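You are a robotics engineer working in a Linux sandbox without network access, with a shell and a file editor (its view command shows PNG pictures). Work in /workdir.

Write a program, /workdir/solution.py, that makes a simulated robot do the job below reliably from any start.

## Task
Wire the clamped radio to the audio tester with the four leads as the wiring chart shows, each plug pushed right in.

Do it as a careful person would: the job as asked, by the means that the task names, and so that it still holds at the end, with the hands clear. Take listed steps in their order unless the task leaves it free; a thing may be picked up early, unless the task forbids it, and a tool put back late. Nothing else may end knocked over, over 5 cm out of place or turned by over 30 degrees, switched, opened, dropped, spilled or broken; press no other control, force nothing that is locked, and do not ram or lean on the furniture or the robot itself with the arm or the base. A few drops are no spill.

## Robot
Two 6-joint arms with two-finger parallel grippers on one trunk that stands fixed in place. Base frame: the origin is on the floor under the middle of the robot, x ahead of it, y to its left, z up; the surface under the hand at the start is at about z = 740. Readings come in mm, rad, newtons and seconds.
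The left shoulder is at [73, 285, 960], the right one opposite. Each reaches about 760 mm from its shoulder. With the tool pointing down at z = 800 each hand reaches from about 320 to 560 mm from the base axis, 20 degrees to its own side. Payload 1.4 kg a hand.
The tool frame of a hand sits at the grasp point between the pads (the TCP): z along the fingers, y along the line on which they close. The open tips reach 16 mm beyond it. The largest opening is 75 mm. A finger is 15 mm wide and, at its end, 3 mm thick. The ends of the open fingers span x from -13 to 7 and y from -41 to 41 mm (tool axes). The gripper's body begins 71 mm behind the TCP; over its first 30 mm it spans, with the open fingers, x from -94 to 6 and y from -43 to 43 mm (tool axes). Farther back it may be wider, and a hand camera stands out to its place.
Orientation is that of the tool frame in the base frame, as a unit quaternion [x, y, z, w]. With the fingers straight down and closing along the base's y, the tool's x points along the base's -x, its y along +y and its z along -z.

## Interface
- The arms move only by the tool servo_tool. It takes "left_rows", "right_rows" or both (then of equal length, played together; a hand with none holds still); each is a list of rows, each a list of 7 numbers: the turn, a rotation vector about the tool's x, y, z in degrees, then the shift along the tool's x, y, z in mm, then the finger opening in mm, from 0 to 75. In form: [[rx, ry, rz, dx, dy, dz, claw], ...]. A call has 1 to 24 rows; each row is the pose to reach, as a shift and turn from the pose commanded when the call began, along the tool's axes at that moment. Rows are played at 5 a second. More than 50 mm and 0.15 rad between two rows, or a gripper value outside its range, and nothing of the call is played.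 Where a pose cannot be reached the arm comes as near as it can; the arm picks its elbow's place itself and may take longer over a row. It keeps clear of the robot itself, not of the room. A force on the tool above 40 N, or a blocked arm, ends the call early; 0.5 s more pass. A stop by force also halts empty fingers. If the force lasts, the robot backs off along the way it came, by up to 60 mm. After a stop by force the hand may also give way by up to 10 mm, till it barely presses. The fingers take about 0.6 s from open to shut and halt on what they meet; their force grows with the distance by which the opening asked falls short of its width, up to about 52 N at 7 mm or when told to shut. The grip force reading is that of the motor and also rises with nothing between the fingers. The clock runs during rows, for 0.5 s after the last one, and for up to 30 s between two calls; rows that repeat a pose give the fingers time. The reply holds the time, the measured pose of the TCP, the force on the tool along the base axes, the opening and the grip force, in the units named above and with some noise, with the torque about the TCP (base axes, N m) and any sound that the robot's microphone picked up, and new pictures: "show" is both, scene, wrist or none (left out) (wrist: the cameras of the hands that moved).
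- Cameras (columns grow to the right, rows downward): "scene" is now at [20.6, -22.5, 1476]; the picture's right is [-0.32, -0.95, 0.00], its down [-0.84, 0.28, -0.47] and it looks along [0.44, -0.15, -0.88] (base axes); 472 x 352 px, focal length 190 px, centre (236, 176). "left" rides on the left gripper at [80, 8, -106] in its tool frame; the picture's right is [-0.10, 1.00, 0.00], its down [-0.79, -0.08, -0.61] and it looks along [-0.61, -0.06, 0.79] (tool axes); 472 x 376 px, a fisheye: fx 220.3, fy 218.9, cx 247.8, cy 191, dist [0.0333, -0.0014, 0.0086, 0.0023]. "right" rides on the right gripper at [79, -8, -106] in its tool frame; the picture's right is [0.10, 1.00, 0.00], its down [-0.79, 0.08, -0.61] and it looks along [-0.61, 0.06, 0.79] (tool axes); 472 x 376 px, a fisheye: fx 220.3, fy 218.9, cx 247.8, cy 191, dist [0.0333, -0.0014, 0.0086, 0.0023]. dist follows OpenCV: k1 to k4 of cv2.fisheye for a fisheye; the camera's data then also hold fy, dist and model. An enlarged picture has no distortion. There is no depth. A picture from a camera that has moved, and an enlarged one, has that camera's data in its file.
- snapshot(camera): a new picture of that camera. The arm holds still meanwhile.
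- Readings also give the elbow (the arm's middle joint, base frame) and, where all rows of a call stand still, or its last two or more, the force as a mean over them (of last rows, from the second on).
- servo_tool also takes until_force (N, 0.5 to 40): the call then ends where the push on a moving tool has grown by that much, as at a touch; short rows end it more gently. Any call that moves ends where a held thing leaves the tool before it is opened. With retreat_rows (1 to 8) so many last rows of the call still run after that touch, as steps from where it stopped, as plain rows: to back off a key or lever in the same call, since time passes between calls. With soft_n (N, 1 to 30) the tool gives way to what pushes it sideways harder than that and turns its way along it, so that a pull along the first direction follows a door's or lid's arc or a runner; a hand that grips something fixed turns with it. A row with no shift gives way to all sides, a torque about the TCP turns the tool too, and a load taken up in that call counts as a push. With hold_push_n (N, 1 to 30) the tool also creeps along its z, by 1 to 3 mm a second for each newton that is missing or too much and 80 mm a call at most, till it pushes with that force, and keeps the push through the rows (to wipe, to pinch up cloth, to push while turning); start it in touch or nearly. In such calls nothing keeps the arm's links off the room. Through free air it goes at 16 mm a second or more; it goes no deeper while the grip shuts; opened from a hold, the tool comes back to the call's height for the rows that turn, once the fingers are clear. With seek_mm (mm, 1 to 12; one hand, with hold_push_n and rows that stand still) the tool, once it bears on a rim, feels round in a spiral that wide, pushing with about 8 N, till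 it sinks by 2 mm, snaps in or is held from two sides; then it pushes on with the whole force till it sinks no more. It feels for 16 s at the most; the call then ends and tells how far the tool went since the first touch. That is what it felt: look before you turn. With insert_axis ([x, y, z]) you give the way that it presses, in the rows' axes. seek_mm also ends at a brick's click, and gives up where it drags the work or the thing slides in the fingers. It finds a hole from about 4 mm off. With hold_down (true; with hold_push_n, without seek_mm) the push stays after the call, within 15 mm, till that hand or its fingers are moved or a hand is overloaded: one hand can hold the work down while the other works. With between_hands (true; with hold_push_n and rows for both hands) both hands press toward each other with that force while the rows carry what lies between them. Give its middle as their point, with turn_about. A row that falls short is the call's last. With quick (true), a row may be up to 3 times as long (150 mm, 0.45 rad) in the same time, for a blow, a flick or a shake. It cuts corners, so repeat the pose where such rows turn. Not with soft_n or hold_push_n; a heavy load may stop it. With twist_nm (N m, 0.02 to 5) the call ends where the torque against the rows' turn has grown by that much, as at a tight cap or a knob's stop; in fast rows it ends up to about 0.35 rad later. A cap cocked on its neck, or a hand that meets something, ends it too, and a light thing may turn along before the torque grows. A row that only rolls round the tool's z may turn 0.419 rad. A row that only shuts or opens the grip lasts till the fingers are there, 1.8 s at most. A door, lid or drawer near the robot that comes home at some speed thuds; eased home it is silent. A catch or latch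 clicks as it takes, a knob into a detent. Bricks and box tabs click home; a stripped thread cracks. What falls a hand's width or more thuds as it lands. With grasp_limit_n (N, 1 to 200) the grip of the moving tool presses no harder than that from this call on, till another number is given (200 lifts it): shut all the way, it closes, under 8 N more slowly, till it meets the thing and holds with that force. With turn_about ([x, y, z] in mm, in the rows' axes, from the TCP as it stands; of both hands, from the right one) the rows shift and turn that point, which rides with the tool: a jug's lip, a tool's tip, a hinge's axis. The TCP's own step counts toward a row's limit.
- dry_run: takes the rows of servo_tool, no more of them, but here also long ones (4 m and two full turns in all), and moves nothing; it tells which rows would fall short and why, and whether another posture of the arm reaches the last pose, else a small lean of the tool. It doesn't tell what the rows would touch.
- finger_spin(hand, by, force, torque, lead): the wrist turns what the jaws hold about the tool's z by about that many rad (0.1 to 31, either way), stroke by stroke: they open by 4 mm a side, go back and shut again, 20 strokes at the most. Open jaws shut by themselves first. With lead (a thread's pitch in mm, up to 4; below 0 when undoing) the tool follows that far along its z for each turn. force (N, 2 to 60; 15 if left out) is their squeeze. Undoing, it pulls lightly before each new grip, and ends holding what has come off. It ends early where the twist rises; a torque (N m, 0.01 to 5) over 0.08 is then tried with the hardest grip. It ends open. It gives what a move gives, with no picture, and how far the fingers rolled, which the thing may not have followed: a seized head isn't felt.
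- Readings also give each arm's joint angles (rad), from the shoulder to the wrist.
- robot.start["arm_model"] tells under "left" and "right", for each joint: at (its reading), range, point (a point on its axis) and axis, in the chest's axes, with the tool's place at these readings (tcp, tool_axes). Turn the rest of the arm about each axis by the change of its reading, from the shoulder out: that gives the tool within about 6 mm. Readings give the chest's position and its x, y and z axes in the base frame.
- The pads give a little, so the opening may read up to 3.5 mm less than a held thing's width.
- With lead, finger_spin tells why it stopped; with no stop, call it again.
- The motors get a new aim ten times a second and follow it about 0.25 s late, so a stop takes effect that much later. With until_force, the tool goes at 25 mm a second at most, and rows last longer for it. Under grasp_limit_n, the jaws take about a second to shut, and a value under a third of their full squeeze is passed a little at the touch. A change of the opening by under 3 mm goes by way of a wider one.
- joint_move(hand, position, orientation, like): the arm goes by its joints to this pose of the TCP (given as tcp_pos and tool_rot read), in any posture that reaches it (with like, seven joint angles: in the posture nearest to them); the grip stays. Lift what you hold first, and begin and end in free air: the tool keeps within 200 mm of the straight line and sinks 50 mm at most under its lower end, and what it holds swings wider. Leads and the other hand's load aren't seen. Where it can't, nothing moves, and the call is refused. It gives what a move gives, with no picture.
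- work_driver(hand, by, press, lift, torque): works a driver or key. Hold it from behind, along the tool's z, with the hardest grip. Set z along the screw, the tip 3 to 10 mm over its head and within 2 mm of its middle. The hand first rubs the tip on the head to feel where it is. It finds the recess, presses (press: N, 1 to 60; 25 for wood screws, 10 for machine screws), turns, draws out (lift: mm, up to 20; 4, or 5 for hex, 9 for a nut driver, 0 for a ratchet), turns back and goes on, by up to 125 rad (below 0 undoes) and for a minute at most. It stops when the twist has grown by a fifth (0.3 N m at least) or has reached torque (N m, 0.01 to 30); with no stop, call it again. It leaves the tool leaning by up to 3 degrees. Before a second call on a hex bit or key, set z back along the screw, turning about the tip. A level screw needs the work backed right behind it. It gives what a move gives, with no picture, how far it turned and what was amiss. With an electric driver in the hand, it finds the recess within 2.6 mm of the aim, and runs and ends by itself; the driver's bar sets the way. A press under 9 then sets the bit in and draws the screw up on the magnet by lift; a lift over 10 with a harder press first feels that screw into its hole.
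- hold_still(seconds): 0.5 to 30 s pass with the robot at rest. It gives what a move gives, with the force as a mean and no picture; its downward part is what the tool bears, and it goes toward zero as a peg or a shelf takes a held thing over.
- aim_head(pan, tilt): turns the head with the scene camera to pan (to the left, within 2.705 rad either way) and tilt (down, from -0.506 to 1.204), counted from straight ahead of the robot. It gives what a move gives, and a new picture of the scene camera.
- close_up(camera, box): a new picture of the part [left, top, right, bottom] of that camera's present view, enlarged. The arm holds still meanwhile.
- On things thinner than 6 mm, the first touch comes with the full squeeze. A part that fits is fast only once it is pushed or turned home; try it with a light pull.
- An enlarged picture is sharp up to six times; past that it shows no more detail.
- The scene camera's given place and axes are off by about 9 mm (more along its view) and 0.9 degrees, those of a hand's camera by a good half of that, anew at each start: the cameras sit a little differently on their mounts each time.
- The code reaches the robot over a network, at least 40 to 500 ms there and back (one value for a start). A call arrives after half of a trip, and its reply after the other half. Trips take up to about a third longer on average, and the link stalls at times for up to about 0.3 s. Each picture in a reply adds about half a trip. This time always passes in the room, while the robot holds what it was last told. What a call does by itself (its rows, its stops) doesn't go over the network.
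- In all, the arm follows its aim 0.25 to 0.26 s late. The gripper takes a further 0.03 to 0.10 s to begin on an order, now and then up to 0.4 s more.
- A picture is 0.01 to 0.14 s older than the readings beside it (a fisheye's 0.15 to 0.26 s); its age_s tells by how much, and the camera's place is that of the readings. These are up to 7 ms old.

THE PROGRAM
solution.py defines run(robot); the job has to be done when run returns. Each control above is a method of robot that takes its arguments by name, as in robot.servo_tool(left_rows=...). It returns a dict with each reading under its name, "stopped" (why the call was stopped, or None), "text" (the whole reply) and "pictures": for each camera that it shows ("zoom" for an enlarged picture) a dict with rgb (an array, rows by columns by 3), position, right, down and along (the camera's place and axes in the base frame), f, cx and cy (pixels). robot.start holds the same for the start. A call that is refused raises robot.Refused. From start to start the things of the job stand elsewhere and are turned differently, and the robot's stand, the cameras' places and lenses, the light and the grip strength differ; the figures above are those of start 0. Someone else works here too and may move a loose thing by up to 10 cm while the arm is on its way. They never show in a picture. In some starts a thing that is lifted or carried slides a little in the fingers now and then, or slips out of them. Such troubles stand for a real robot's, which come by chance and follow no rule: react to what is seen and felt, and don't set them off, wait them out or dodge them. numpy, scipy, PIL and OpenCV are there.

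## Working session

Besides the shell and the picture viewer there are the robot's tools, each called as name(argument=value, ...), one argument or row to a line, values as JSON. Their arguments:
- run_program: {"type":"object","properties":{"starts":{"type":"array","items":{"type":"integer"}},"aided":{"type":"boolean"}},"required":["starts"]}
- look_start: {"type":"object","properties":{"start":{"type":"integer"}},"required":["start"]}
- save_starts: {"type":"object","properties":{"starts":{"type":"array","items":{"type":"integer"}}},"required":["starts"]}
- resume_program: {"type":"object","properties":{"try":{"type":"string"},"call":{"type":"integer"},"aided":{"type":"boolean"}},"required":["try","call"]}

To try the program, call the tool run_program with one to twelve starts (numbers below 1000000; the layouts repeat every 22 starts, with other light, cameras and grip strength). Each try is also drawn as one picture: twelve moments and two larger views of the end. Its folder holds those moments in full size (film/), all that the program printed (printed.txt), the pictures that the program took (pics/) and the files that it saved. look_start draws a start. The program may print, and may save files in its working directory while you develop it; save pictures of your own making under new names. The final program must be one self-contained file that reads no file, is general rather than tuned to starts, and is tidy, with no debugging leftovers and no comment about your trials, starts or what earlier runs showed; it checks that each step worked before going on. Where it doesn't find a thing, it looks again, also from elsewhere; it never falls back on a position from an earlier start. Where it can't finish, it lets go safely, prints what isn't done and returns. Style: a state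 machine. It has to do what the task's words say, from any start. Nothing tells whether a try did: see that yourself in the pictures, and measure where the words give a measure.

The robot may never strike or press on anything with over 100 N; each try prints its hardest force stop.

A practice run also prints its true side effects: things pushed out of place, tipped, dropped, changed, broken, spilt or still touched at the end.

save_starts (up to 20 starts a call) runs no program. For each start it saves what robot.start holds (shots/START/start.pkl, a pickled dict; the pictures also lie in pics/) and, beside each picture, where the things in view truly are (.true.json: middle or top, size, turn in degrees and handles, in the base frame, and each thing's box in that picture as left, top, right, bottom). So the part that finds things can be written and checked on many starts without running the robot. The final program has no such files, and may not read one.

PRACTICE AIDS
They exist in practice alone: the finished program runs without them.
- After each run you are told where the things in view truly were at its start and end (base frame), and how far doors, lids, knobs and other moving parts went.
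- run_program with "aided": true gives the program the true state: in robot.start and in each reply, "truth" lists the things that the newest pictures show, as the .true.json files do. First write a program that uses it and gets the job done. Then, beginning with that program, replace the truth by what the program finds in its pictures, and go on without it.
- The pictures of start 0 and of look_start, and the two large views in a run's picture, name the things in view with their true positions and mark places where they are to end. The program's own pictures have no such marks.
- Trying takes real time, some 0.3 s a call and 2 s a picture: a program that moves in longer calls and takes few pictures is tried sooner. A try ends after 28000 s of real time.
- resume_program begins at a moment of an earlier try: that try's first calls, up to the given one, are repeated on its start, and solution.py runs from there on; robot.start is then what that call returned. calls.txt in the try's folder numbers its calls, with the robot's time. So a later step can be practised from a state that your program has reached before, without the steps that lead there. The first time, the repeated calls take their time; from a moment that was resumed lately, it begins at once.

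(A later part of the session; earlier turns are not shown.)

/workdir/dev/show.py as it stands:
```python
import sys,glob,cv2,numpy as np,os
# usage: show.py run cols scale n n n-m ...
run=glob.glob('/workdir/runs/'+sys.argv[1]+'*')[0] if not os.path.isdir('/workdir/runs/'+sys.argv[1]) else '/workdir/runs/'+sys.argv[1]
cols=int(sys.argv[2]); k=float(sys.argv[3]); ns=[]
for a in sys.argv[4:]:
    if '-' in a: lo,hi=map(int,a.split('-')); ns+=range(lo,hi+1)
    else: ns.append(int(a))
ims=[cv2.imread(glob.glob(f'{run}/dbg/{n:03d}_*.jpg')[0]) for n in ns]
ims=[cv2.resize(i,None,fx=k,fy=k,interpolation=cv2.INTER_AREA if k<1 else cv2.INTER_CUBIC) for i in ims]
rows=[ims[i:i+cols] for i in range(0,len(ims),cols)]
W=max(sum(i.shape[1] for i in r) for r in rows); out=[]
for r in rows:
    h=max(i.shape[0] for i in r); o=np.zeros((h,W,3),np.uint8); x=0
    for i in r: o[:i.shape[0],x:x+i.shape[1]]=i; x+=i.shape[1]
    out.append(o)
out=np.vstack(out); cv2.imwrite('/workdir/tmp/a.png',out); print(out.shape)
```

```bash
cd /workdir && for r in 023_start105 023_start101 023_start109 023_start96 023_start113; do echo "=== $r"; grep -n -B14 "do not get down" runs/$r/log.txt | grep -v "sway$" | cut -c1-210 | sed 's/^[0-9]*[-:]//' ; done | head -150
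```

```text
=== 023_start105
 113.0 PUSH
 117.3   [23] miss [11.6  0.   0.7] tilt [ 0.2 -0.   0.1] q 28 28 49 49 true 437 -73 785 yaw 0 tilt 93
 122.8   heard snap
 122.8   [24] miss [12.5  0.3  0.5] tilt [ 0.7 -0.2 -0. ] q 28 28 49 49 true 439 -73 785 yaw 0 tilt 93
 122.8 RELEASE
 132.3 [25] JOB white right -> radio cost 11.3 lean 35 roll -7 at [367.1 -44.3] 66 true 375 -48 748 yaw 63 tilt 88
 146.5   [26] bench  q 0.90 0.94 at [368.9 -46.5 751.6] 63 rel [ -4.3   0.  -62.7   0.5   4.2  -2.3]  true 375 -48 748 yaw 63 tilt 88
 148.7   [27] bench  q 0.86 0.92 at [369.1 -48.2 750.7] 63 rel [ -4.2   1.3 -23.6   0.6   3.5  -0.9]  true 375 -48 748 yaw 63 tilt 88
 150.4   [28] bench  q 0.78 0.72 at [373.  -49.  748.9] 61 rel [ -6.5   2.  -10.3   1.9   4.6  -1.5]  true 378 -48 747 yaw 61 tilt 90
 151.9   [29] bench  q 0.81 0.79 at [374.7 -48.7 748.1] 60 rel [-7.8  1.9 -9.4  1.   4.7 -1.3]  true 379 -48 747 yaw 61 tilt 90
 153.4   [30] bench  q 0.75 0.78 at [375.1 -50.  748.3] 59 rel [-8.7  0.7 -7.9 -0.2  4.6 -1.2]  true 380 -48 747 yaw 61 tilt 90
 154.9   [31] bench  q 0.64 0.77 at [377.6 -51.8 748.6] 58 rel [-8.4 -0.  -5.7  1.3  5.  -2.1]  true 382 -50 747 yaw 59 tilt 90
 156.4   [32] bench  q 0.66 0.78 at [378.6 -52.6 748.3] 58 rel [-8.6 -0.1 -5.5  1.8  5.2 -2.3]  true 383 -51 747 yaw 59 tilt 90
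 158.0   [33] bench  q 0.75 0.77 at [379.9 -54.  747.7] 58 rel [-8.3 -0.  -5.6  1.8  5.1 -2.6]  true 384 -53 747 yaw 58 tilt 90
 158.0 !! grasp Interrupted the fingers do not get down to the plug
 158.0 RECOVER
 166.2 [34] JOB white right -> radio cost 11.4 lean 25 roll -7 at [376.1 -48.8] 60 true 384 -51 748 yaw 58 tilt 89
 181.7   [35] bench  q 0.81 0.86 at [377.7 -50.  751. ] 59 rel [ -4.4   1.  -62.7   1.9   4.6  -0.5]  true 384 -51 748 yaw 58 tilt 89
 186.1   [36] bench  q 0.78 0.84 at [378.4 -50.8 750.2] 59 rel [ -1.6  -1.  -20.5   1.6   3.   -0.8]  true 384 -51 748 yaw 58 tilt 89
 187.8   [37] bench  q 0.85 0.81 at [379.5 -51.9 749.2] 58 rel [-5.9  1.5 -7.5  2.3  2.7 -0.4]  true 384 -51 747 yaw 58 tilt 90
 189.3   [38] bench  q 0.82 0.83 at [379.3 -51.7 749.1] 58 rel [-6.1  1.4 -6.8  2.   2.3 -0.8]  true 384 -51 747 yaw 58 tilt 90
 190.8   [39] bench  q 0.85 0.83 at [379.3 -51.7 748.8] 58 rel [-6.3  1.9 -6.7  2.2  2.  -0.9]  true 384 -51 747 yaw 58 tilt 90
 192.3   [40] bench  q 0.81 0.86 at [379.5 -51.8 748.5] 58 rel [-6.7  1.8 -6.3  2.3  2.  -1.1]  true 385 -51 747 yaw 58 tilt 90
 193.9   [41] bench  q 0.82 0.87 at [379.7 -52.1 748.3] 58 rel [-7.2  1.8 -6.   2.3  2.1 -1.1]  true 385 -51 747 yaw 58 tilt 90
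 195.4   [42] bench  q 0.71 0.84 at [379.9 -52.4 748.3] 58 rel [-7.4  1.7 -5.5  2.1  2.2 -1. ]  true 385 -51 747 yaw 58 tilt 90
 195.4 !! grasp Interrupted the fingers do not get down to the plug
-
 590.1 [97] JOB tug black left [494.5 206.2] by [-200.    0.]
 590.1 TUG
 602.1   [98] cable [ 0.3 -5.1  0.   0.   0.  -0. ]
 606.3   stopped in row 9 (left hand): the force on the tool changed by as much as w
 608.9   shut 3.1 3.5
 619.8 [99] JOB black left -> radio cost 27.8 lean 35 roll 0 at [379.1 174.7] -42 true 397 161 747 yaw -40 tilt 90
 631.0   [100] bench  q 0.68 0.87 at [368.9 150.2 747.7] -36 rel [  6.8 -22.  -64.6  -1.7  -2.7   6.2]  true 379 150 747 yaw -38 tilt 90
 633.4   [101] bench  q 0.89 0.94 at [365.4 152.7 748.8] -36 rel [ -4.8   1.7 -16.   -2.7  -1.9   0.5]  true 379 150 747 yaw -38 tilt 90
 635.1   [102] bench  q 0.96 0.97 at [366.1 154.7 748.3] -36 rel [-3.8  1.1 -9.7 -3.4 -0.9 -0. ]  true 379 150 747 yaw -38 tilt 90
 636.5   [103] bench  q 0.92 0.99 at [366.2 154.6 748. ] -35 rel [-4.5  0.8 -9.4 -3.1 -0.6  0.1]  true 379 150 747 yaw -38 tilt 90
 638.0   [104] bench  q 0.86 0.99 at [366.4 154.7 748. ] -35 rel [-5.7  0.5 -9.4 -2.8 -0.2  0.2]  true 379 150 747 yaw -38 tilt 90
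 639.5   [105] bench  q 0.84 1.00 at [365.9 155.1 748. ] -35 rel [-7.1  0.1 -9.4 -3.   0.1  0.1]  true 379 150 747 yaw -38 tilt 90
 641.0   [106] bench  q 0.84 0.99 at [366.  155.2 747.8] -35 rel [-7.9 -0.2 -9.5 -3.2  0.3  0.5]  true 379 150 747 yaw -38 tilt 90
 642.5   [107] bench  q 0.88 1.00 at [365.9 155.4 747.8] -35 rel [-9.2 -0.7 -9.1 -3.1  0.4  0.1]  true 379 150 747 yaw -38 tilt 90
 642.5 !! grasp Interrupted the fingers do not get down to the plug
 642.5 RECOVER
 649.4 [108] JOB black left -> radio cost 29.1 lean 25 roll 0 at [385.1 173.2] -42 true 403 159 747 yaw -40 tilt 90
 661.2   [109] bench  q 0.62 0.79 at [369.2 150.3 747.3] -35 rel [ -2.4 -27.5 -67.5  -0.9  -1.    7.3]  true 379 150 747 yaw -38 tilt 90
 663.6   [110] bench  q 0.83 0.85 at [364.5 153.5 749.1] -35 rel [ -7.5   3.  -18.4  -1.1  -2.   -0.3]  true 379 150 747 yaw -38 tilt 90
 665.1   [111] bench  q 0.82 0.89 at [365.7 155.4 749.8] -35 rel [ -0.4   3.  -18.3  -2.1  -2.    0.3]  true 379 150 747 yaw -38 tilt 90
 667.0   [112] bench  q 0.95 0.92 at [366.2 155.3 748.6] -35 rel [-0.1 -0.  -5.6 -2.6 -1.3  0.1]  true 379 150 747 yaw -38 tilt 90
 668.5   [113] bench  q 0.92 0.91 at [366.3 155.2 748.7] -35 rel [-0.3 -0.1 -5.  -2.7 -1.1 -0.1]  true 379 150 747 yaw -38 tilt 90
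 670.0   [114] bench  q 0.98 0.93 at [366.3 155.  748.5] -35 rel [-0.7 -0.3 -5.3 -2.7 -1.  -0.1]  true 379 150 747 yaw -38 tilt 90
 671.5   [115] bench  q 0.93 0.92 at [366.1 154.6 747.9] -35 rel [-1.3 -0.6 -5.3 -2.7 -1.  -0.1]  true 379 150 747 yaw -38 tilt 90
 672.9   [116] bench  q 0.95 0.93 at [366.5 154.8 747.9] -35 rel [-1.7 -0.6 -5.2 -2.9 -1.1 -0.2]  true 379 150 747 yaw -38 tilt 90
 672.9 !! grasp Interrupted the fingers do not get down to the plug
=== 023_start101
 448.2   [93] miss [27.   1.  -0.2] tilt [-0.   0.2  0.3] q 32 32 53 56 true 493 111 785 yaw 0 tilt 91
 453.3   heard snap
 453.3   [94] miss [30.8  0.2  1.2] tilt [ 0.2 -0.7  0.1] q 33 33 50 51 true 497 111 786 yaw 0 tilt 90
 453.3 RELEASE
 461.4 [95] JOB black left -> tester RELAY cost 34.4 lean 25 roll -21 spot [ 344.4 -211.2] -34 at [593.4 224.8] 0 true 606 228 747 yaw -2 tilt 90
 473.4   [96] bench  q 0.75 0.79 at [601.2 228.  745.1] -9 rel [  4.1   2.6 -69.7  -0.8  -2.5  -9.1]  true 606 228 747 yaw -2 tilt 90
 475.5   [97] bench NONE q 0.40 0.75 at [600.4 230.6 746. ] -1 rel [ -4.2   5.6 -18.6   0.9  -2.1   8.5]  true 606 228 747 yaw -2 tilt 90
 478.9   [98] bench  q 0.91 0.92 at [599.1 228.7 745. ] -7 rel [-4.2  1.5 -4.2  0.6 -4.3  2.5]  true 606 228 747 yaw -1 tilt 90
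 480.1   [99] bench  q 0.90 0.92 at [599.5 228.6 745.5] -6 rel [-3.7  1.7 -4.1  1.  -3.8  2.7]  true 606 228 747 yaw -1 tilt 90
 481.3   [100] bench  q 0.92 0.93 at [599.1 228.6 744.7] -6 rel [-3.8  1.5 -4.3  1.1 -3.9  2.7]  true 606 228 747 yaw -1 tilt 90
 482.5   [101] bench  q 0.81 0.94 at [598.8 229.1 744.8] -6 rel [-4.1  2.  -4.1  1.1 -3.8  2.8]  true 606 228 747 yaw -1 tilt 90
 483.8   [102] bench  q 0.90 0.94 at [598.8 229.5 744.7] -6 rel [-4.2  1.9 -4.   1.2 -3.7  2.9]  true 606 228 747 yaw -1 tilt 90
 485.0   [103] bench  q 0.85 0.95 at [598.5 229.6 744.7] -6 rel [-4.   1.5 -4.   1.3 -3.8  3. ]  true 606 228 747 yaw -1 tilt 90
 485.0 !! grasp Interrupted the fingers do not get down to the plug
 485.0 RECOVER
 492.0 [104] JOB black left -> tester RELAY cost 35.4 lean 35 roll -21 spot [ 366.4 -186.2] 0 at [593.4 224.8] 0 true 606 228 747 yaw -1 tilt 90
 504.4   [105] bench  q 0.72 0.86 at [602.6 230.  744.7] -7 rel [  7.9   6.8 -68.4   0.2  -2.8  -6.9]  true 606 228 747 yaw -1 tilt 90
 506.5   [106] bench  q 0.87 0.94 at [601.5 229.3 746.6] -6 rel [ -0.3   3.4 -19.3   1.6  -4.1   0.8]  true 606 228 747 yaw -1 tilt 90
 507.9   [107] bench  q 0.96 0.98 at [599.1 228.5 745.2] -3 rel [-2.4  0.5 -4.2  1.7 -4.7  3.3]  true 606 228 747 yaw 2 tilt 90
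 511.0   [108] bench  q 0.91 0.97 at [598.4 227.5 746. ] -3 rel [-3.   0.6 -4.2  1.7 -3.5  3.4]  true 606 228 747 yaw 2 tilt 90
 512.2   [109] bench  q 0.86 0.98 at [599.1 227.6 745.5] -3 rel [-2.2  0.5 -4.3  1.8 -3.9  3.6]  true 606 228 747 yaw 2 tilt 90
 513.5   [110] bench  q 0.93 0.97 at [598.4 227.1 745.5] -3 rel [-2.7  0.8 -4.1  1.7 -3.7  3.7]  true 606 228 747 yaw 2 tilt 90
 514.7   [111] bench  q 0.93 0.96 at [598.9 227.  745.2] -3 rel [-2.2  0.6 -4.5  1.7 -3.8  3.7]  true 606 228 747 yaw 2 tilt 90
 515.9   [112] bench  q 0.98 0.96 at [598.2 227.4 745.5] -3 rel [-2.9  0.8 -4.2  1.8 -3.6  3.6]  true 606 228 747 yaw 2 tilt 90
 515.9 !! grasp Interrupted the fingers do not get down to the plug
=== 023_start109
 341.2   [86] cable [ 0.6 -1.6 -0.1  0.  -0.  -0. ]
 344.8   stopped in row 10 (left hand): the force on the tool changed by as much as 
 347.5   shut 3.2 3.9
 358.2 [87] JOB black right -> radio cost 26.8 lean 35 roll 0 at [457.1 143.1] 30 true 478 143 747 yaw 28 tilt 90
 370.9   [88] bench  q 0.65 0.78 at [477.2 173.7 753.9] 30 rel [ 29.7  16.6 -60.8  -1.4   0.5  -0.5]  true 478 143 747 yaw 28 tilt 90
 370.9   replanned (array([35., 21.]), False)
 372.9   [89] bench  q 0.64 0.78 at [476.5 169.8 756.9] 35 rel [ -2.6   1.4 -13.3   0.3  -0.3   6.3]  true 478 145 747 yaw 31 tilt 90
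 374.1   [90] bench  q 0.62 0.84 at [473.7 170.1 756.7] 39 rel [ -5.6   2.3 -11.7  -1.    0.7   4.3]  true 478 145 747 yaw 33 tilt 90
 375.0   [91] bench  q 0.58 0.83 at [469.9 171.8 757.2] 49 rel [ -6.9   4.9 -11.2  -0.3   0.8   9.3]  true 478 145 747 yaw 33 tilt 90
 376.2   [92] bench  q 0.53 0.82 at [467.2 170.5 758.4] 44 rel [-8.8  4.9 -8.5  1.8  1.7 -4.1]  true 478 145 747 yaw 33 tilt 90
 377.6   [93] bench  q 0.60 0.87 at [466.4 170.5 760.8] 45 rel [-6.   3.9 -8.2  3.2  2.3 -3.3]  true 478 146 747 yaw 33 tilt 90
 378.9   [94] bench  q 0.60 0.84 at [465.2 169.7 760.2] 46 rel [-7.   3.3 -7.1  3.5  2.7 -2.7]  true 478 146 747 yaw 33 tilt 90
 379.9   [95] bench  q 0.65 0.83 at [464.6 168.3 762. ] 44 rel [-8.2  2.8 -6.5  4.4  2.9 -4. ]  true 478 146 747 yaw 33 tilt 90
 379.9 !! grasp Interrupted the fingers do not get down to the plug
-
 427.4 TUG
 439.1   [104] cable [ 1.9 -7.2  0.   0.   0.   0. ]
 442.7   stopped in row 9 (left hand): the force on the tool changed by as much as w
 444.7   shut 3.2 4.5
 453.5 [105] JOB black right -> radio cost 28.4 lean 35 roll 0 at [415.1 159.6] 24 true 435 158 747 yaw 22 tilt 90
 466.6   [106] bench  q 0.66 0.82 at [442.2 195.7 751. ] 21 rel [ 35.8  16.3 -66.8   4.4  -0.6  -3. ]  true 435 158 747 yaw 22 tilt 90
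 466.6   replanned (array([35., 14.]), False)
 468.8   [107] bench  q 0.56 0.72 at [445.4 190.3 754.2] 23 rel [  0.6  -6.2 -16.3   6.7  -1.9   2.4]  true 436 159 747 yaw 24 tilt 90
 470.0   [108] bench  q 0.59 0.83 at [445.1 190.8 757. ] 24 rel [ -0.7   0.  -11.4   8.4  -2.9   1.3]  true 437 159 747 yaw 25 tilt 90
 471.5   [109] bench  q 0.60 0.83 at [442.6 190.2 755.1] 24 rel [ -2.5  -0.6 -11.1   8.6  -4.7  -0.2]  true 437 159 747 yaw 25 tilt 90
 472.6   [110] bench  q 0.63 0.80 at [439.6 191.3 755.9] 23 rel [ -3.6  -0.8 -10.5   7.7  -6.6  -0.5]  true 437 159 747 yaw 25 tilt 90
 473.5   [111] bench  q 0.65 0.81 at [438.1 191.1 755.7] 23 rel [ -4.5  -1.2 -10.4   7.5  -6.7   0.3]  true 437 159 747 yaw 25 tilt 90
 474.5   [112] bench  q 0.59 0.82 at [437.7 190.7 755.7] 23 rel [ -5.   -1.3 -10.3   7.   -6.6   0.4]  true 437 159 747 yaw 25 tilt 90
 475.5   [113] bench  q 0.67 0.83 at [437.1 190.5 755.9] 24 rel [-5.2 -1.6 -9.9  6.8 -6.1  0.7]  true 437 159 747 yaw 25 tilt 90
 475.5 !! grasp Interrupted the fingers do not get down to the plug
=== 023_start96
 345.9 PUSH
 350.2   heard snap
 350.2   [75] miss [8.8 0.4 1.1] tilt [ 0.2 -0.2  0.3] q 32 32 60 60 true 436 -289 785 yaw 0 tilt 92
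 350.2 RELEASE
 359.3 [76] JOB black right -> radio cost 26.6 lean 35 roll 0 at [433.7 163.5] 24 true 454 163 747 yaw 27 tilt 90
 374.9   [77] bench  q 0.66 0.86 at [454.2 187.6 752.5] 24 rel [ 32.8  10.6 -53.4   1.8  -4.5   0.1]  true 454 163 747 yaw 27 tilt 90
 374.9   replanned (array([35., 21.]), False)
 376.9   [78] bench  q 0.73 0.88 at [450.3 186.3 753.1] 24 rel [-11.2  -5.9 -42.4   3.5  -3.6  -0.7]  true 454 163 747 yaw 27 tilt 90
 378.4   [79] bench  q 0.63 0.89 at [450.4 186.9 755.5] 24 rel [ -5.1  -3.5 -23.5   3.9  -3.9   0.3]  true 454 163 747 yaw 27 tilt 90
 379.6   [80] bench  q 0.71 0.92 at [450.9 185.7 754.9] 23 rel [ -4.   -3.3 -23.8   4.9  -4.3  -0.2]  true 453 162 748 yaw 27 tilt 90
 380.9   [81] bench  q 0.64 0.89 at [449.8 184.8 754.4] 23 rel [ -4.2  -3.1 -23.9   4.9  -4.6  -0.4]  true 452 161 748 yaw 26 tilt 90
 382.1   [82] bench  q 0.72 0.90 at [448.4 185.5 754.9] 23 rel [ -4.7  -1.1 -22.9   5.3  -4.8   0.6]  true 452 160 748 yaw 27 tilt 90
 383.8   [83] bench  q 0.69 0.91 at [446.7 187.5 755.4] 27 rel [-2.7  2.  -8.7  4.5 -5.1  3.4]  true 450 163 747 yaw 30 tilt 90
 385.1   [84] bench  q 0.70 0.89 at [445.7 187.6 755.1] 27 rel [-2.7  2.7 -8.8  4.5 -5.2  0.7]  true 450 163 747 yaw 30 tilt 90
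 385.1 !! grasp Interrupted the fingers do not get down to the plug
=== 023_start113
 587.8   gap 14.1
 587.8 RELAY
 593.0   stopped in row 8 (left hand): the force on the tool changed by as much as w
 599.9 [120] JOB black right -> tester cost 33.3 lean 35 roll 0 at [346.6 163.1] 36 true 357 171 750 yaw 36 tilt 90
 612.4   [121] bench  q 0.58 0.83 at [354.3 191.2 746.1] 37 rel [ 18.1  18.2 -68.9   3.4  -1.4   0.6]  true 357 171 750 yaw 36 tilt 90
 612.4   replanned (array([35.,  0.]), False)
 614.8   [122] bench  q 0.50 0.81 at [357.  187.7 749.4] 37 rel [  0.5  -5.  -14.4   4.7  -2.3   0.9]  true 357 172 749 yaw 36 tilt 90
 616.4   [123] bench  q 0.40 0.86 at [358.3 184.9 750.6] 37 rel [  0.1  -2.  -12.9   4.9  -4.1  -0.1]  true 358 171 750 yaw 36 tilt 90
 618.2   [124] bench  q 0.56 0.85 at [355.5 182.7 751.5] 37 rel [-6.6 -0.8 -5.3  6.5 -2.6 -0.1]  true 358 171 750 yaw 36 tilt 90
 619.8   [125] bench  q 0.52 0.94 at [345.6 179.9 755.7] 36 rel [-12.6   1.2   2.2   9.1  -2.5  -1.3]  true 358 171 750 yaw 36 tilt 90
 621.7   [126] bench  q 0.74 0.94 at [345.8 180.  755.4] 36 rel [  7.    2.2 -10.9  14.1  -4.6  -1.4]  true 358 171 750 yaw 36 tilt 90
 623.3   [127] bench  q 0.79 0.94 at [344.7 179.3 755.6] 35 rel [-3.3 -0.4 -5.  17.1 -2.1 -0.4]  true 358 171 750 yaw 36 tilt 90
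 627.3   [128] bench  q 0.87 0.94 at [344.7 179.6 756.7] 35 rel [  3.3   3.4 -12.   19.7  -3.8  -0.1]  true 358 171 750 yaw 36 tilt 90
 627.3 !! grasp Interrupted the fingers do not get down to the plug
-
 740.9 TUG
 756.5   [142] cable [ 0.3  0.6  0.   0.   0.  -0. ]
 760.4   stopped in row 8 (right hand): the force on the tool changed by as much as 
 763.0   shut 3.3 2.7
 773.2 [143] JOB black right -> tester RELAY cost 38.6 lean 0 roll -21 spot [ 363.1 -288.9] 0 at [ 291.1 -225.4] -6 true 297 -235 750 yaw -4 tilt 90
 784.5   [144] bench  q 0.63 0.77 at [ 283.3 -228.2  743.9] -5 rel [-10.6  -6.5 -66.9   2.   -1.    0.5]  true 297 -235 750 yaw -4 tilt 90
 787.0   [145] bench  q 0.79 0.74 at [ 283.  -230.5  743.1] -6 rel [ -0.6  -0.2 -19.6   4.   -1.7  -0.2]  true 297 -235 750 yaw -4 tilt 90
```

```bash
cd /workdir && python3 dev/show.py 023_start105 4 0.9 25 26 28 33 99 100 102 107
```

```text
(850, 1828, 3)
```

View /workdir/tmp/a.png

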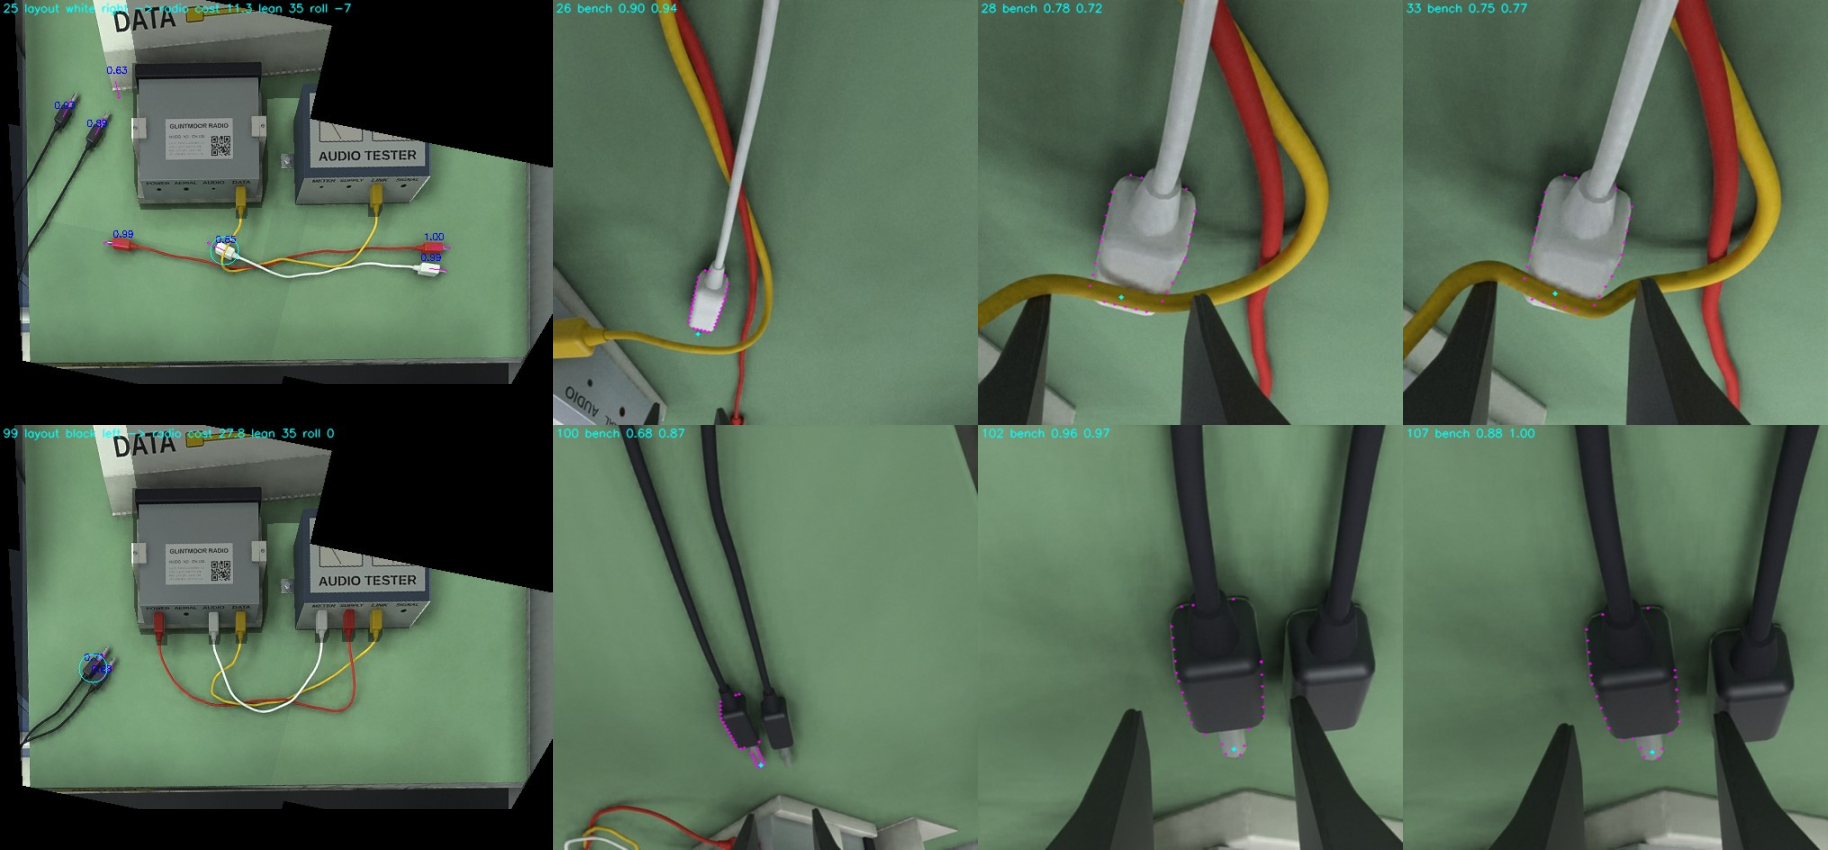

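```bash
cd /workdir && python3 dev/show.py 023_start109 4 0.9 87 88 89 95 105 106 108 113; cp tmp/a.png tmp/b.png; python3 dev/show.py 023_start113 4 0.9 120 121 123 128 143 144 147 151;  awk '$1>=773 && $1<=850' runs/023_start113/log.txt | cut -c1-200 | grep -v "sway$"
```

```text
(850, 1813, 3)
(850, 1797, 3)
 773.2 [143] JOB black right -> tester RELAY cost 38.6 lean 0 roll -21 spot [ 363.1 -288.9] 0 at [ 291.1 -225.4] -6 true 297 -235 750 yaw -4 tilt 90
 784.5   [144] bench  q 0.63 0.77 at [ 283.3 -228.2  743.9] -5 rel [-10.6  -6.5 -66.9   2.   -1.    0.5]  true 297 -235 750 yaw -4 tilt 90
 787.0   [145] bench  q 0.79 0.74 at [ 283.  -230.5  743.1] -6 rel [ -0.6  -0.2 -19.6   4.   -1.7  -0.2]  true 297 -235 750 yaw -4 tilt 90
 788.6   [146] bench  q 0.81 0.66 at [ 284.6 -232.3  740.9] -5 rel [ 0.5 -2.5 -5.3  3.6 -2.3  0.6]  true 297 -235 750 yaw -4 tilt 90
 790.1   [147] bench  q 0.73 0.67 at [ 285.6 -233.3  739.6] -5 rel [ 1.  -2.7 -6.3  3.3 -3.3  0.6]  true 297 -235 750 yaw -4 tilt 90
 791.5   [148] bench  q 0.80 0.65 at [ 286.3 -233.6  738.8] -5 rel [ 1.1 -3.  -6.7  4.2 -4.1  0.3]  true 297 -235 750 yaw -4 tilt 90
 793.0   [149] bench  q 0.75 0.66 at [ 286.5 -233.6  738.1] -4 rel [ 0.9 -2.7 -6.8  4.3 -4.4  0.4]  true 297 -235 750 yaw -4 tilt 90
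 794.4   [150] bench  q 0.75 0.66 at [ 286.7 -234.   737.2] -4 rel [ 1.1 -3.1 -7.4  4.4 -4.8  0.4]  true 297 -235 750 yaw -4 tilt 90
 795.8   [151] bench  q 0.80 0.65 at [ 286.8 -234.1  736.9] -4 rel [ 1.2 -3.  -7.4  4.2 -5.5  0.6]  true 297 -235 750 yaw -4 tilt 90
 795.8 !! grasp Interrupted the fingers do not get down to the plug
 795.8 RECOVER
 801.5 [152] JOB black right -> tester RELAY cost 39.8 lean 0 roll -21 spot [ 363.1 -288.9] 0 at [ 286.6 -231.4] -6 true 294 -244 750 yaw -9 tilt 90
 812.7   [153] bench  q 0.54 0.82 at [ 278.6 -236.   745.2] -11 rel [ -8.6  -6.4 -65.    2.6   1.3  -4.7]  true 294 -244 750 yaw -9 tilt 90
 814.8   [154] bench  q 0.71 0.75 at [ 280.1 -239.8  742. ] -11 rel [  0.5  -1.9 -21.9   4.3   0.7  -0.5]  true 294 -244 750 yaw -9 tilt 90
 816.5   [155] bench  q 0.70 0.69 at [ 280.9 -241.1  741. ] -11 rel [ 0.9 -0.9 -5.   4.2 -1.5  0.4]  true 294 -244 750 yaw -9 tilt 90
 817.9   [156] bench  q 0.79 0.69 at [ 281.7 -241.4  740. ] -10 rel [ 1.1 -0.9 -5.7  4.3 -2.2  0.6]  true 294 -244 750 yaw -9 tilt 90
 819.4   [157] bench  q 0.79 0.68 at [ 282.  -241.6  739.2] -10 rel [ 1.5 -1.5 -6.   4.5 -3.4  0.7]  true 294 -244 750 yaw -9 tilt 90
 820.8   [158] bench  q 0.76 0.67 at [ 282.5 -242.   738.3] -9 rel [ 1.3 -1.8 -6.8  3.6 -4.6  0.8]  true 294 -244 750 yaw -9 tilt 90
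 822.3   [159] bench  q 0.71 0.68 at [ 282.8 -242.6  737.3] -9 rel [ 1.6 -1.7 -7.3  4.5 -5.1  0.7]  true 294 -244 750 yaw -9 tilt 90
 823.7   [160] bench  q 0.75 0.68 at [ 282.6 -242.6  737. ] -9 rel [ 1.3 -1.9 -7.3  4.3 -5.4  0.8]  true 294 -244 750 yaw -9 tilt 90
 823.7 !! grasp Interrupted the fingers do not get down to the plug
 823.7 RECOVER
 829.3 [161] JOB tug black right [ 242.  -186.4] by [12.2 68.9]
 829.3 TUG
 842.3   [162] cable [ 0.4  5.9  0.   0.   0.  -0. ]
 846.2   stopped in row 8 (right hand): the force on the tool changed by as much as 
 848.8   shut 3.3 3.8
```

View /workdir/tmp/b.png

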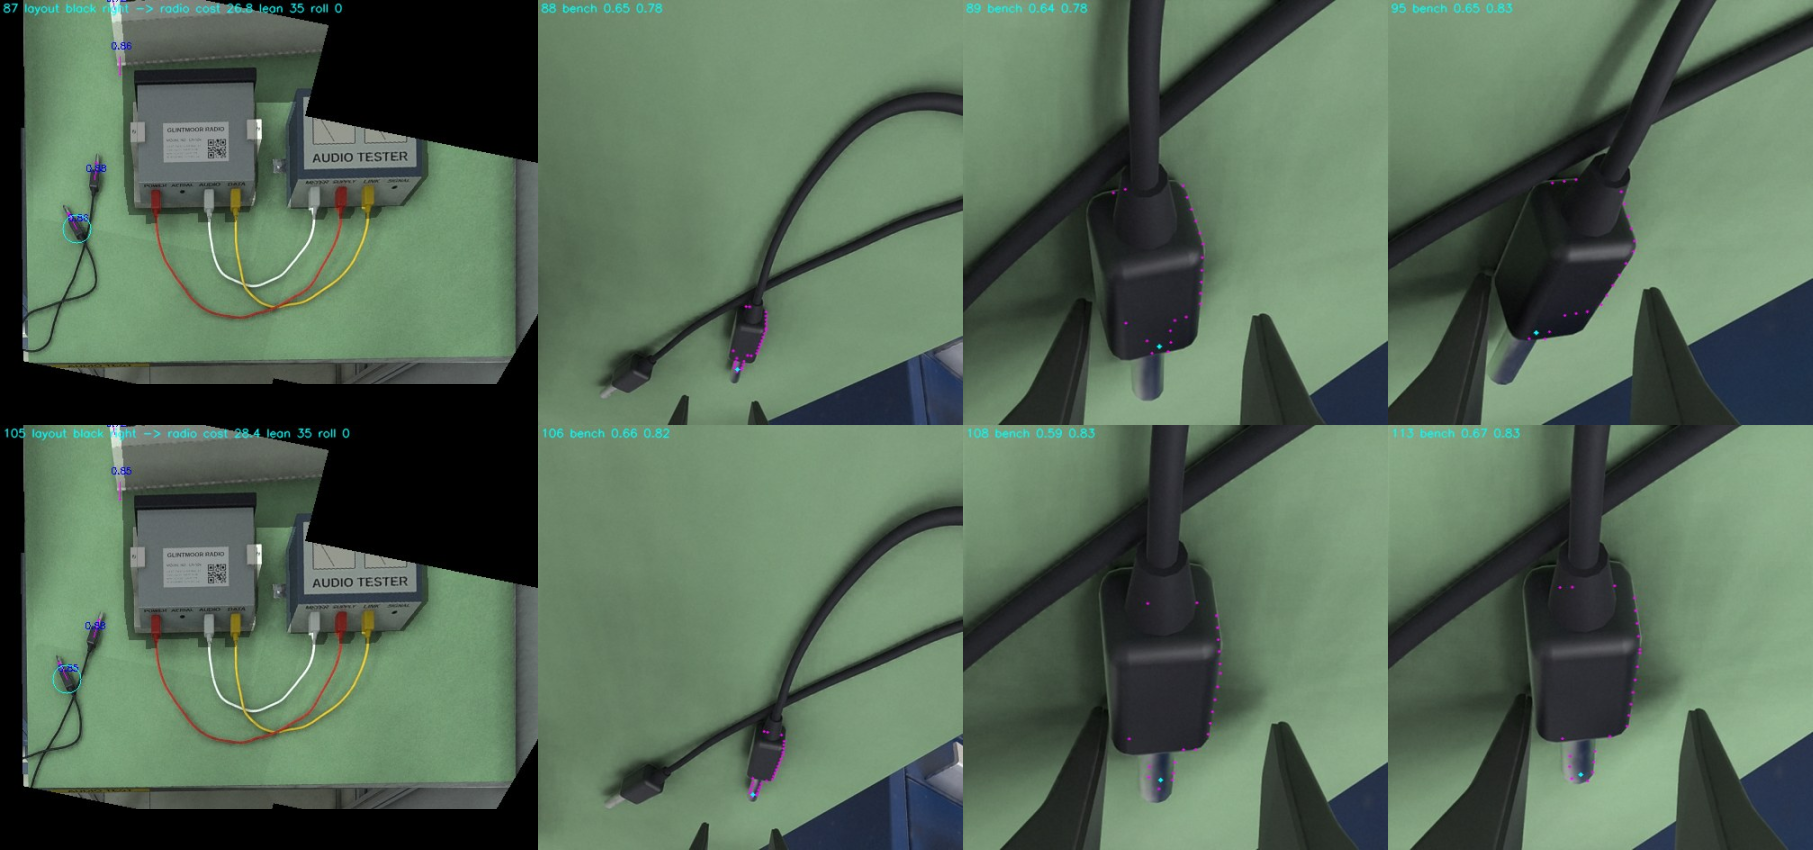

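View /workdir/tmp/a.png

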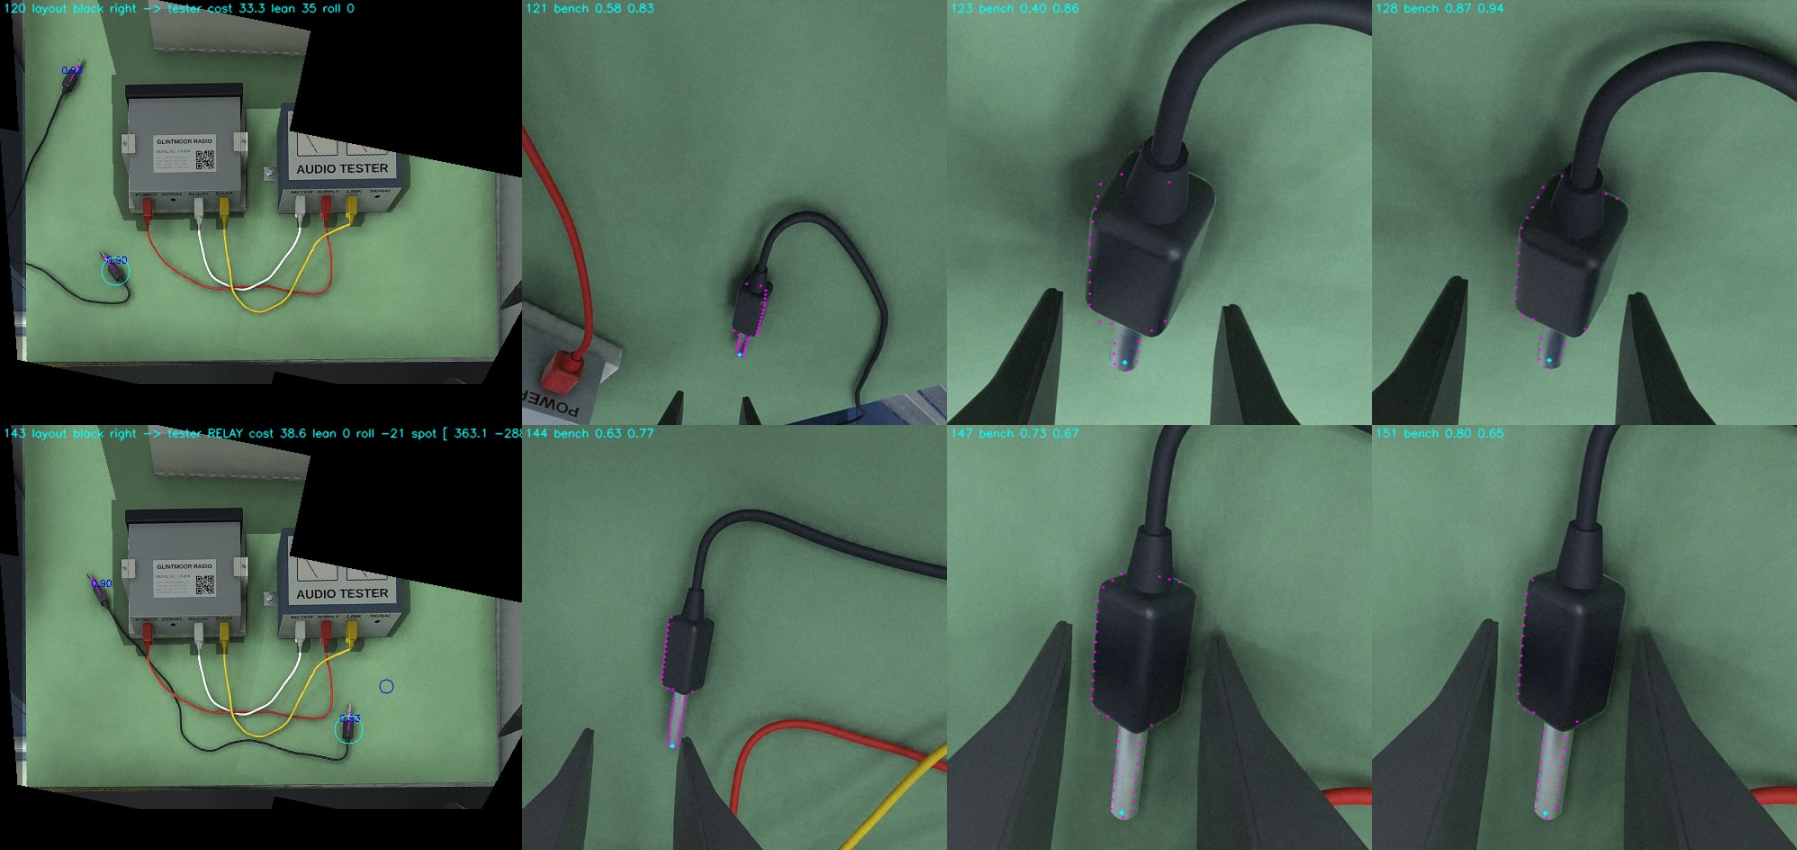

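```bash
cd /workdir && bash dev/brief.sh 023_start101 | tail -12; bash dev/brief.sh 023_start105 | tail -16; python3 dev/show.py 023_start101 4 0.8 95 103 113 115 117 119 $(ls runs/023_start101/dbg/*layout.jpg | tail -2 | sed 's/.*dbg\/0*//; s/_.*//'); cp tmp/a.png tmp/b.png;  python3 dev/show.py 023_start105 4 0.8 117 119 121 123 124 125 127 128
```

```text
183.4 [41] yellow right -> radio RELAY lean 10 roll -7 spot [ 388.4 -236.2] 0 at [390.9 107.8] 126 |bb~bb laid
227.0 [46] yellow right -> radio lean 35 roll 0 at [ 393.9 -222.2] -18 |b~bb h.....E.P.*. OK
283.2 [59] red right -> tester lean 25 roll 0 at [ 303.9 -283.7] -90 |~bb~b h...E.P*. OK
333.2 [69] red left -> radio lean 25 roll 0 at [321.9 212.8] 84 |bbb h....E.P*. OK
383.3 [81] tug black left [510.4 309.7] by [-187.9  -68.4] | shut 3.2 5.3
410.9 [83] black left -> radio lean 35 roll 0 at [437.4 241.3] -18 |bbb h....E.P~.*. OK
461.4 [95] black left -> tester RELAY lean 25 roll -21 spot [ 344.4 -211.2] -34 at [593.4 224.8] 0 |bB~bbbbbb !!grasp the fingers do not get down to the plug
492.0 [104] black left -> tester RELAY lean 35 roll -21 spot [ 366.4 -186.2] 0 at [593.4 224.8] 0 |bbb~bbbbb !!grasp the fingers do not get down to the plug
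522.8 [113] tug black left [385.8 189.4] by [-35.  -60.6] | shut 3.2 10.3
548.5 [115] tug black left [343.3 170.3] by [  26.  -147.7] |~ shut 1.7 50.9
577.1 [117] None |
577.1 END seated 7 rounds 16 calls 388 pics 161 real 1269 cpu 120
387.4 [69] white right -> tester lean 25 roll 0 at [ 362.6 -416.3] -6 |bbb h...E.P*... OK
442.1 [81] white left -> radio RELAY lean 10 roll 0 back spot [283.1 -65.8] 74 at [ 292.1 -129.8] 12 |~~~b~~~b~~~b laid
512.5 [85] white right -> radio lean 20 roll 14 at [278.6 -65.3] 54 |bbb h...E.P*. OK
559.8 [95] tug black left [552.3 246.3] by [-187.9  -68.4] | shut 3.4 3.5
590.1 [97] tug black left [494.5 206.2] by [-200.    0.] | shut 3.1 3.5
619.8 [99] black left -> radio lean 35 roll 0 at [379.1 174.7] -42 |bbbbbbbb !!grasp the fingers do not get down to the plug
649.4 [108] black left -> radio lean 25 roll 0 at [385.1 173.2] -42 |bbbbbbbb !!grasp the fingers do not get down to the plug
679.9 [117] tug black left [349.7 169.7] by [-53.6  45. ] | !!tug no cable is between the fingers
706.2 [119] tug black left [352.8 203.1] by [-65.8 -23.9] |~ shut 3.6 0.9 !!tug no cable is between the fingers
733.6 [121] tug black left [327.9 221.8] by [ -34.7 -197. ] | shut 3.4 2.0
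763.4 [123] black right -> radio lean 35 roll 0 at [379.1  38.2] 24 |B
782.5 [125] tug black left [306.1  36.1] by [ 34.7 197. ] | shut 3.4 3.9
814.1 [127] black left -> radio lean 35 roll 0 at [407.6 210.7] 0 |B
830.5 [129] black right -> radio lean 20 roll -21 at [289.1 240.7] 162 |~~~B
867.4 [131] tug black left [334.2 224.1] by [ -34.7 -197. ] | shut 3.4 3.8
899.2 END seated 6 rounds 31 calls 506 pics 201 real 1765 cpu 176
(720, 1964, 3)Traceback (most recent call last):
  File "/workdir/dev/show.py", line 8, in <module>
    ims=[cv2.imread(glob.glob(f'{run}/dbg/{n:03d}_*.jpg')[0]) for n in ns]
                    ~~~~~~~~~~~~~~~~~~~~~~~~~~~~~~~~~~~~~^^^
IndexError: list index out of range
```

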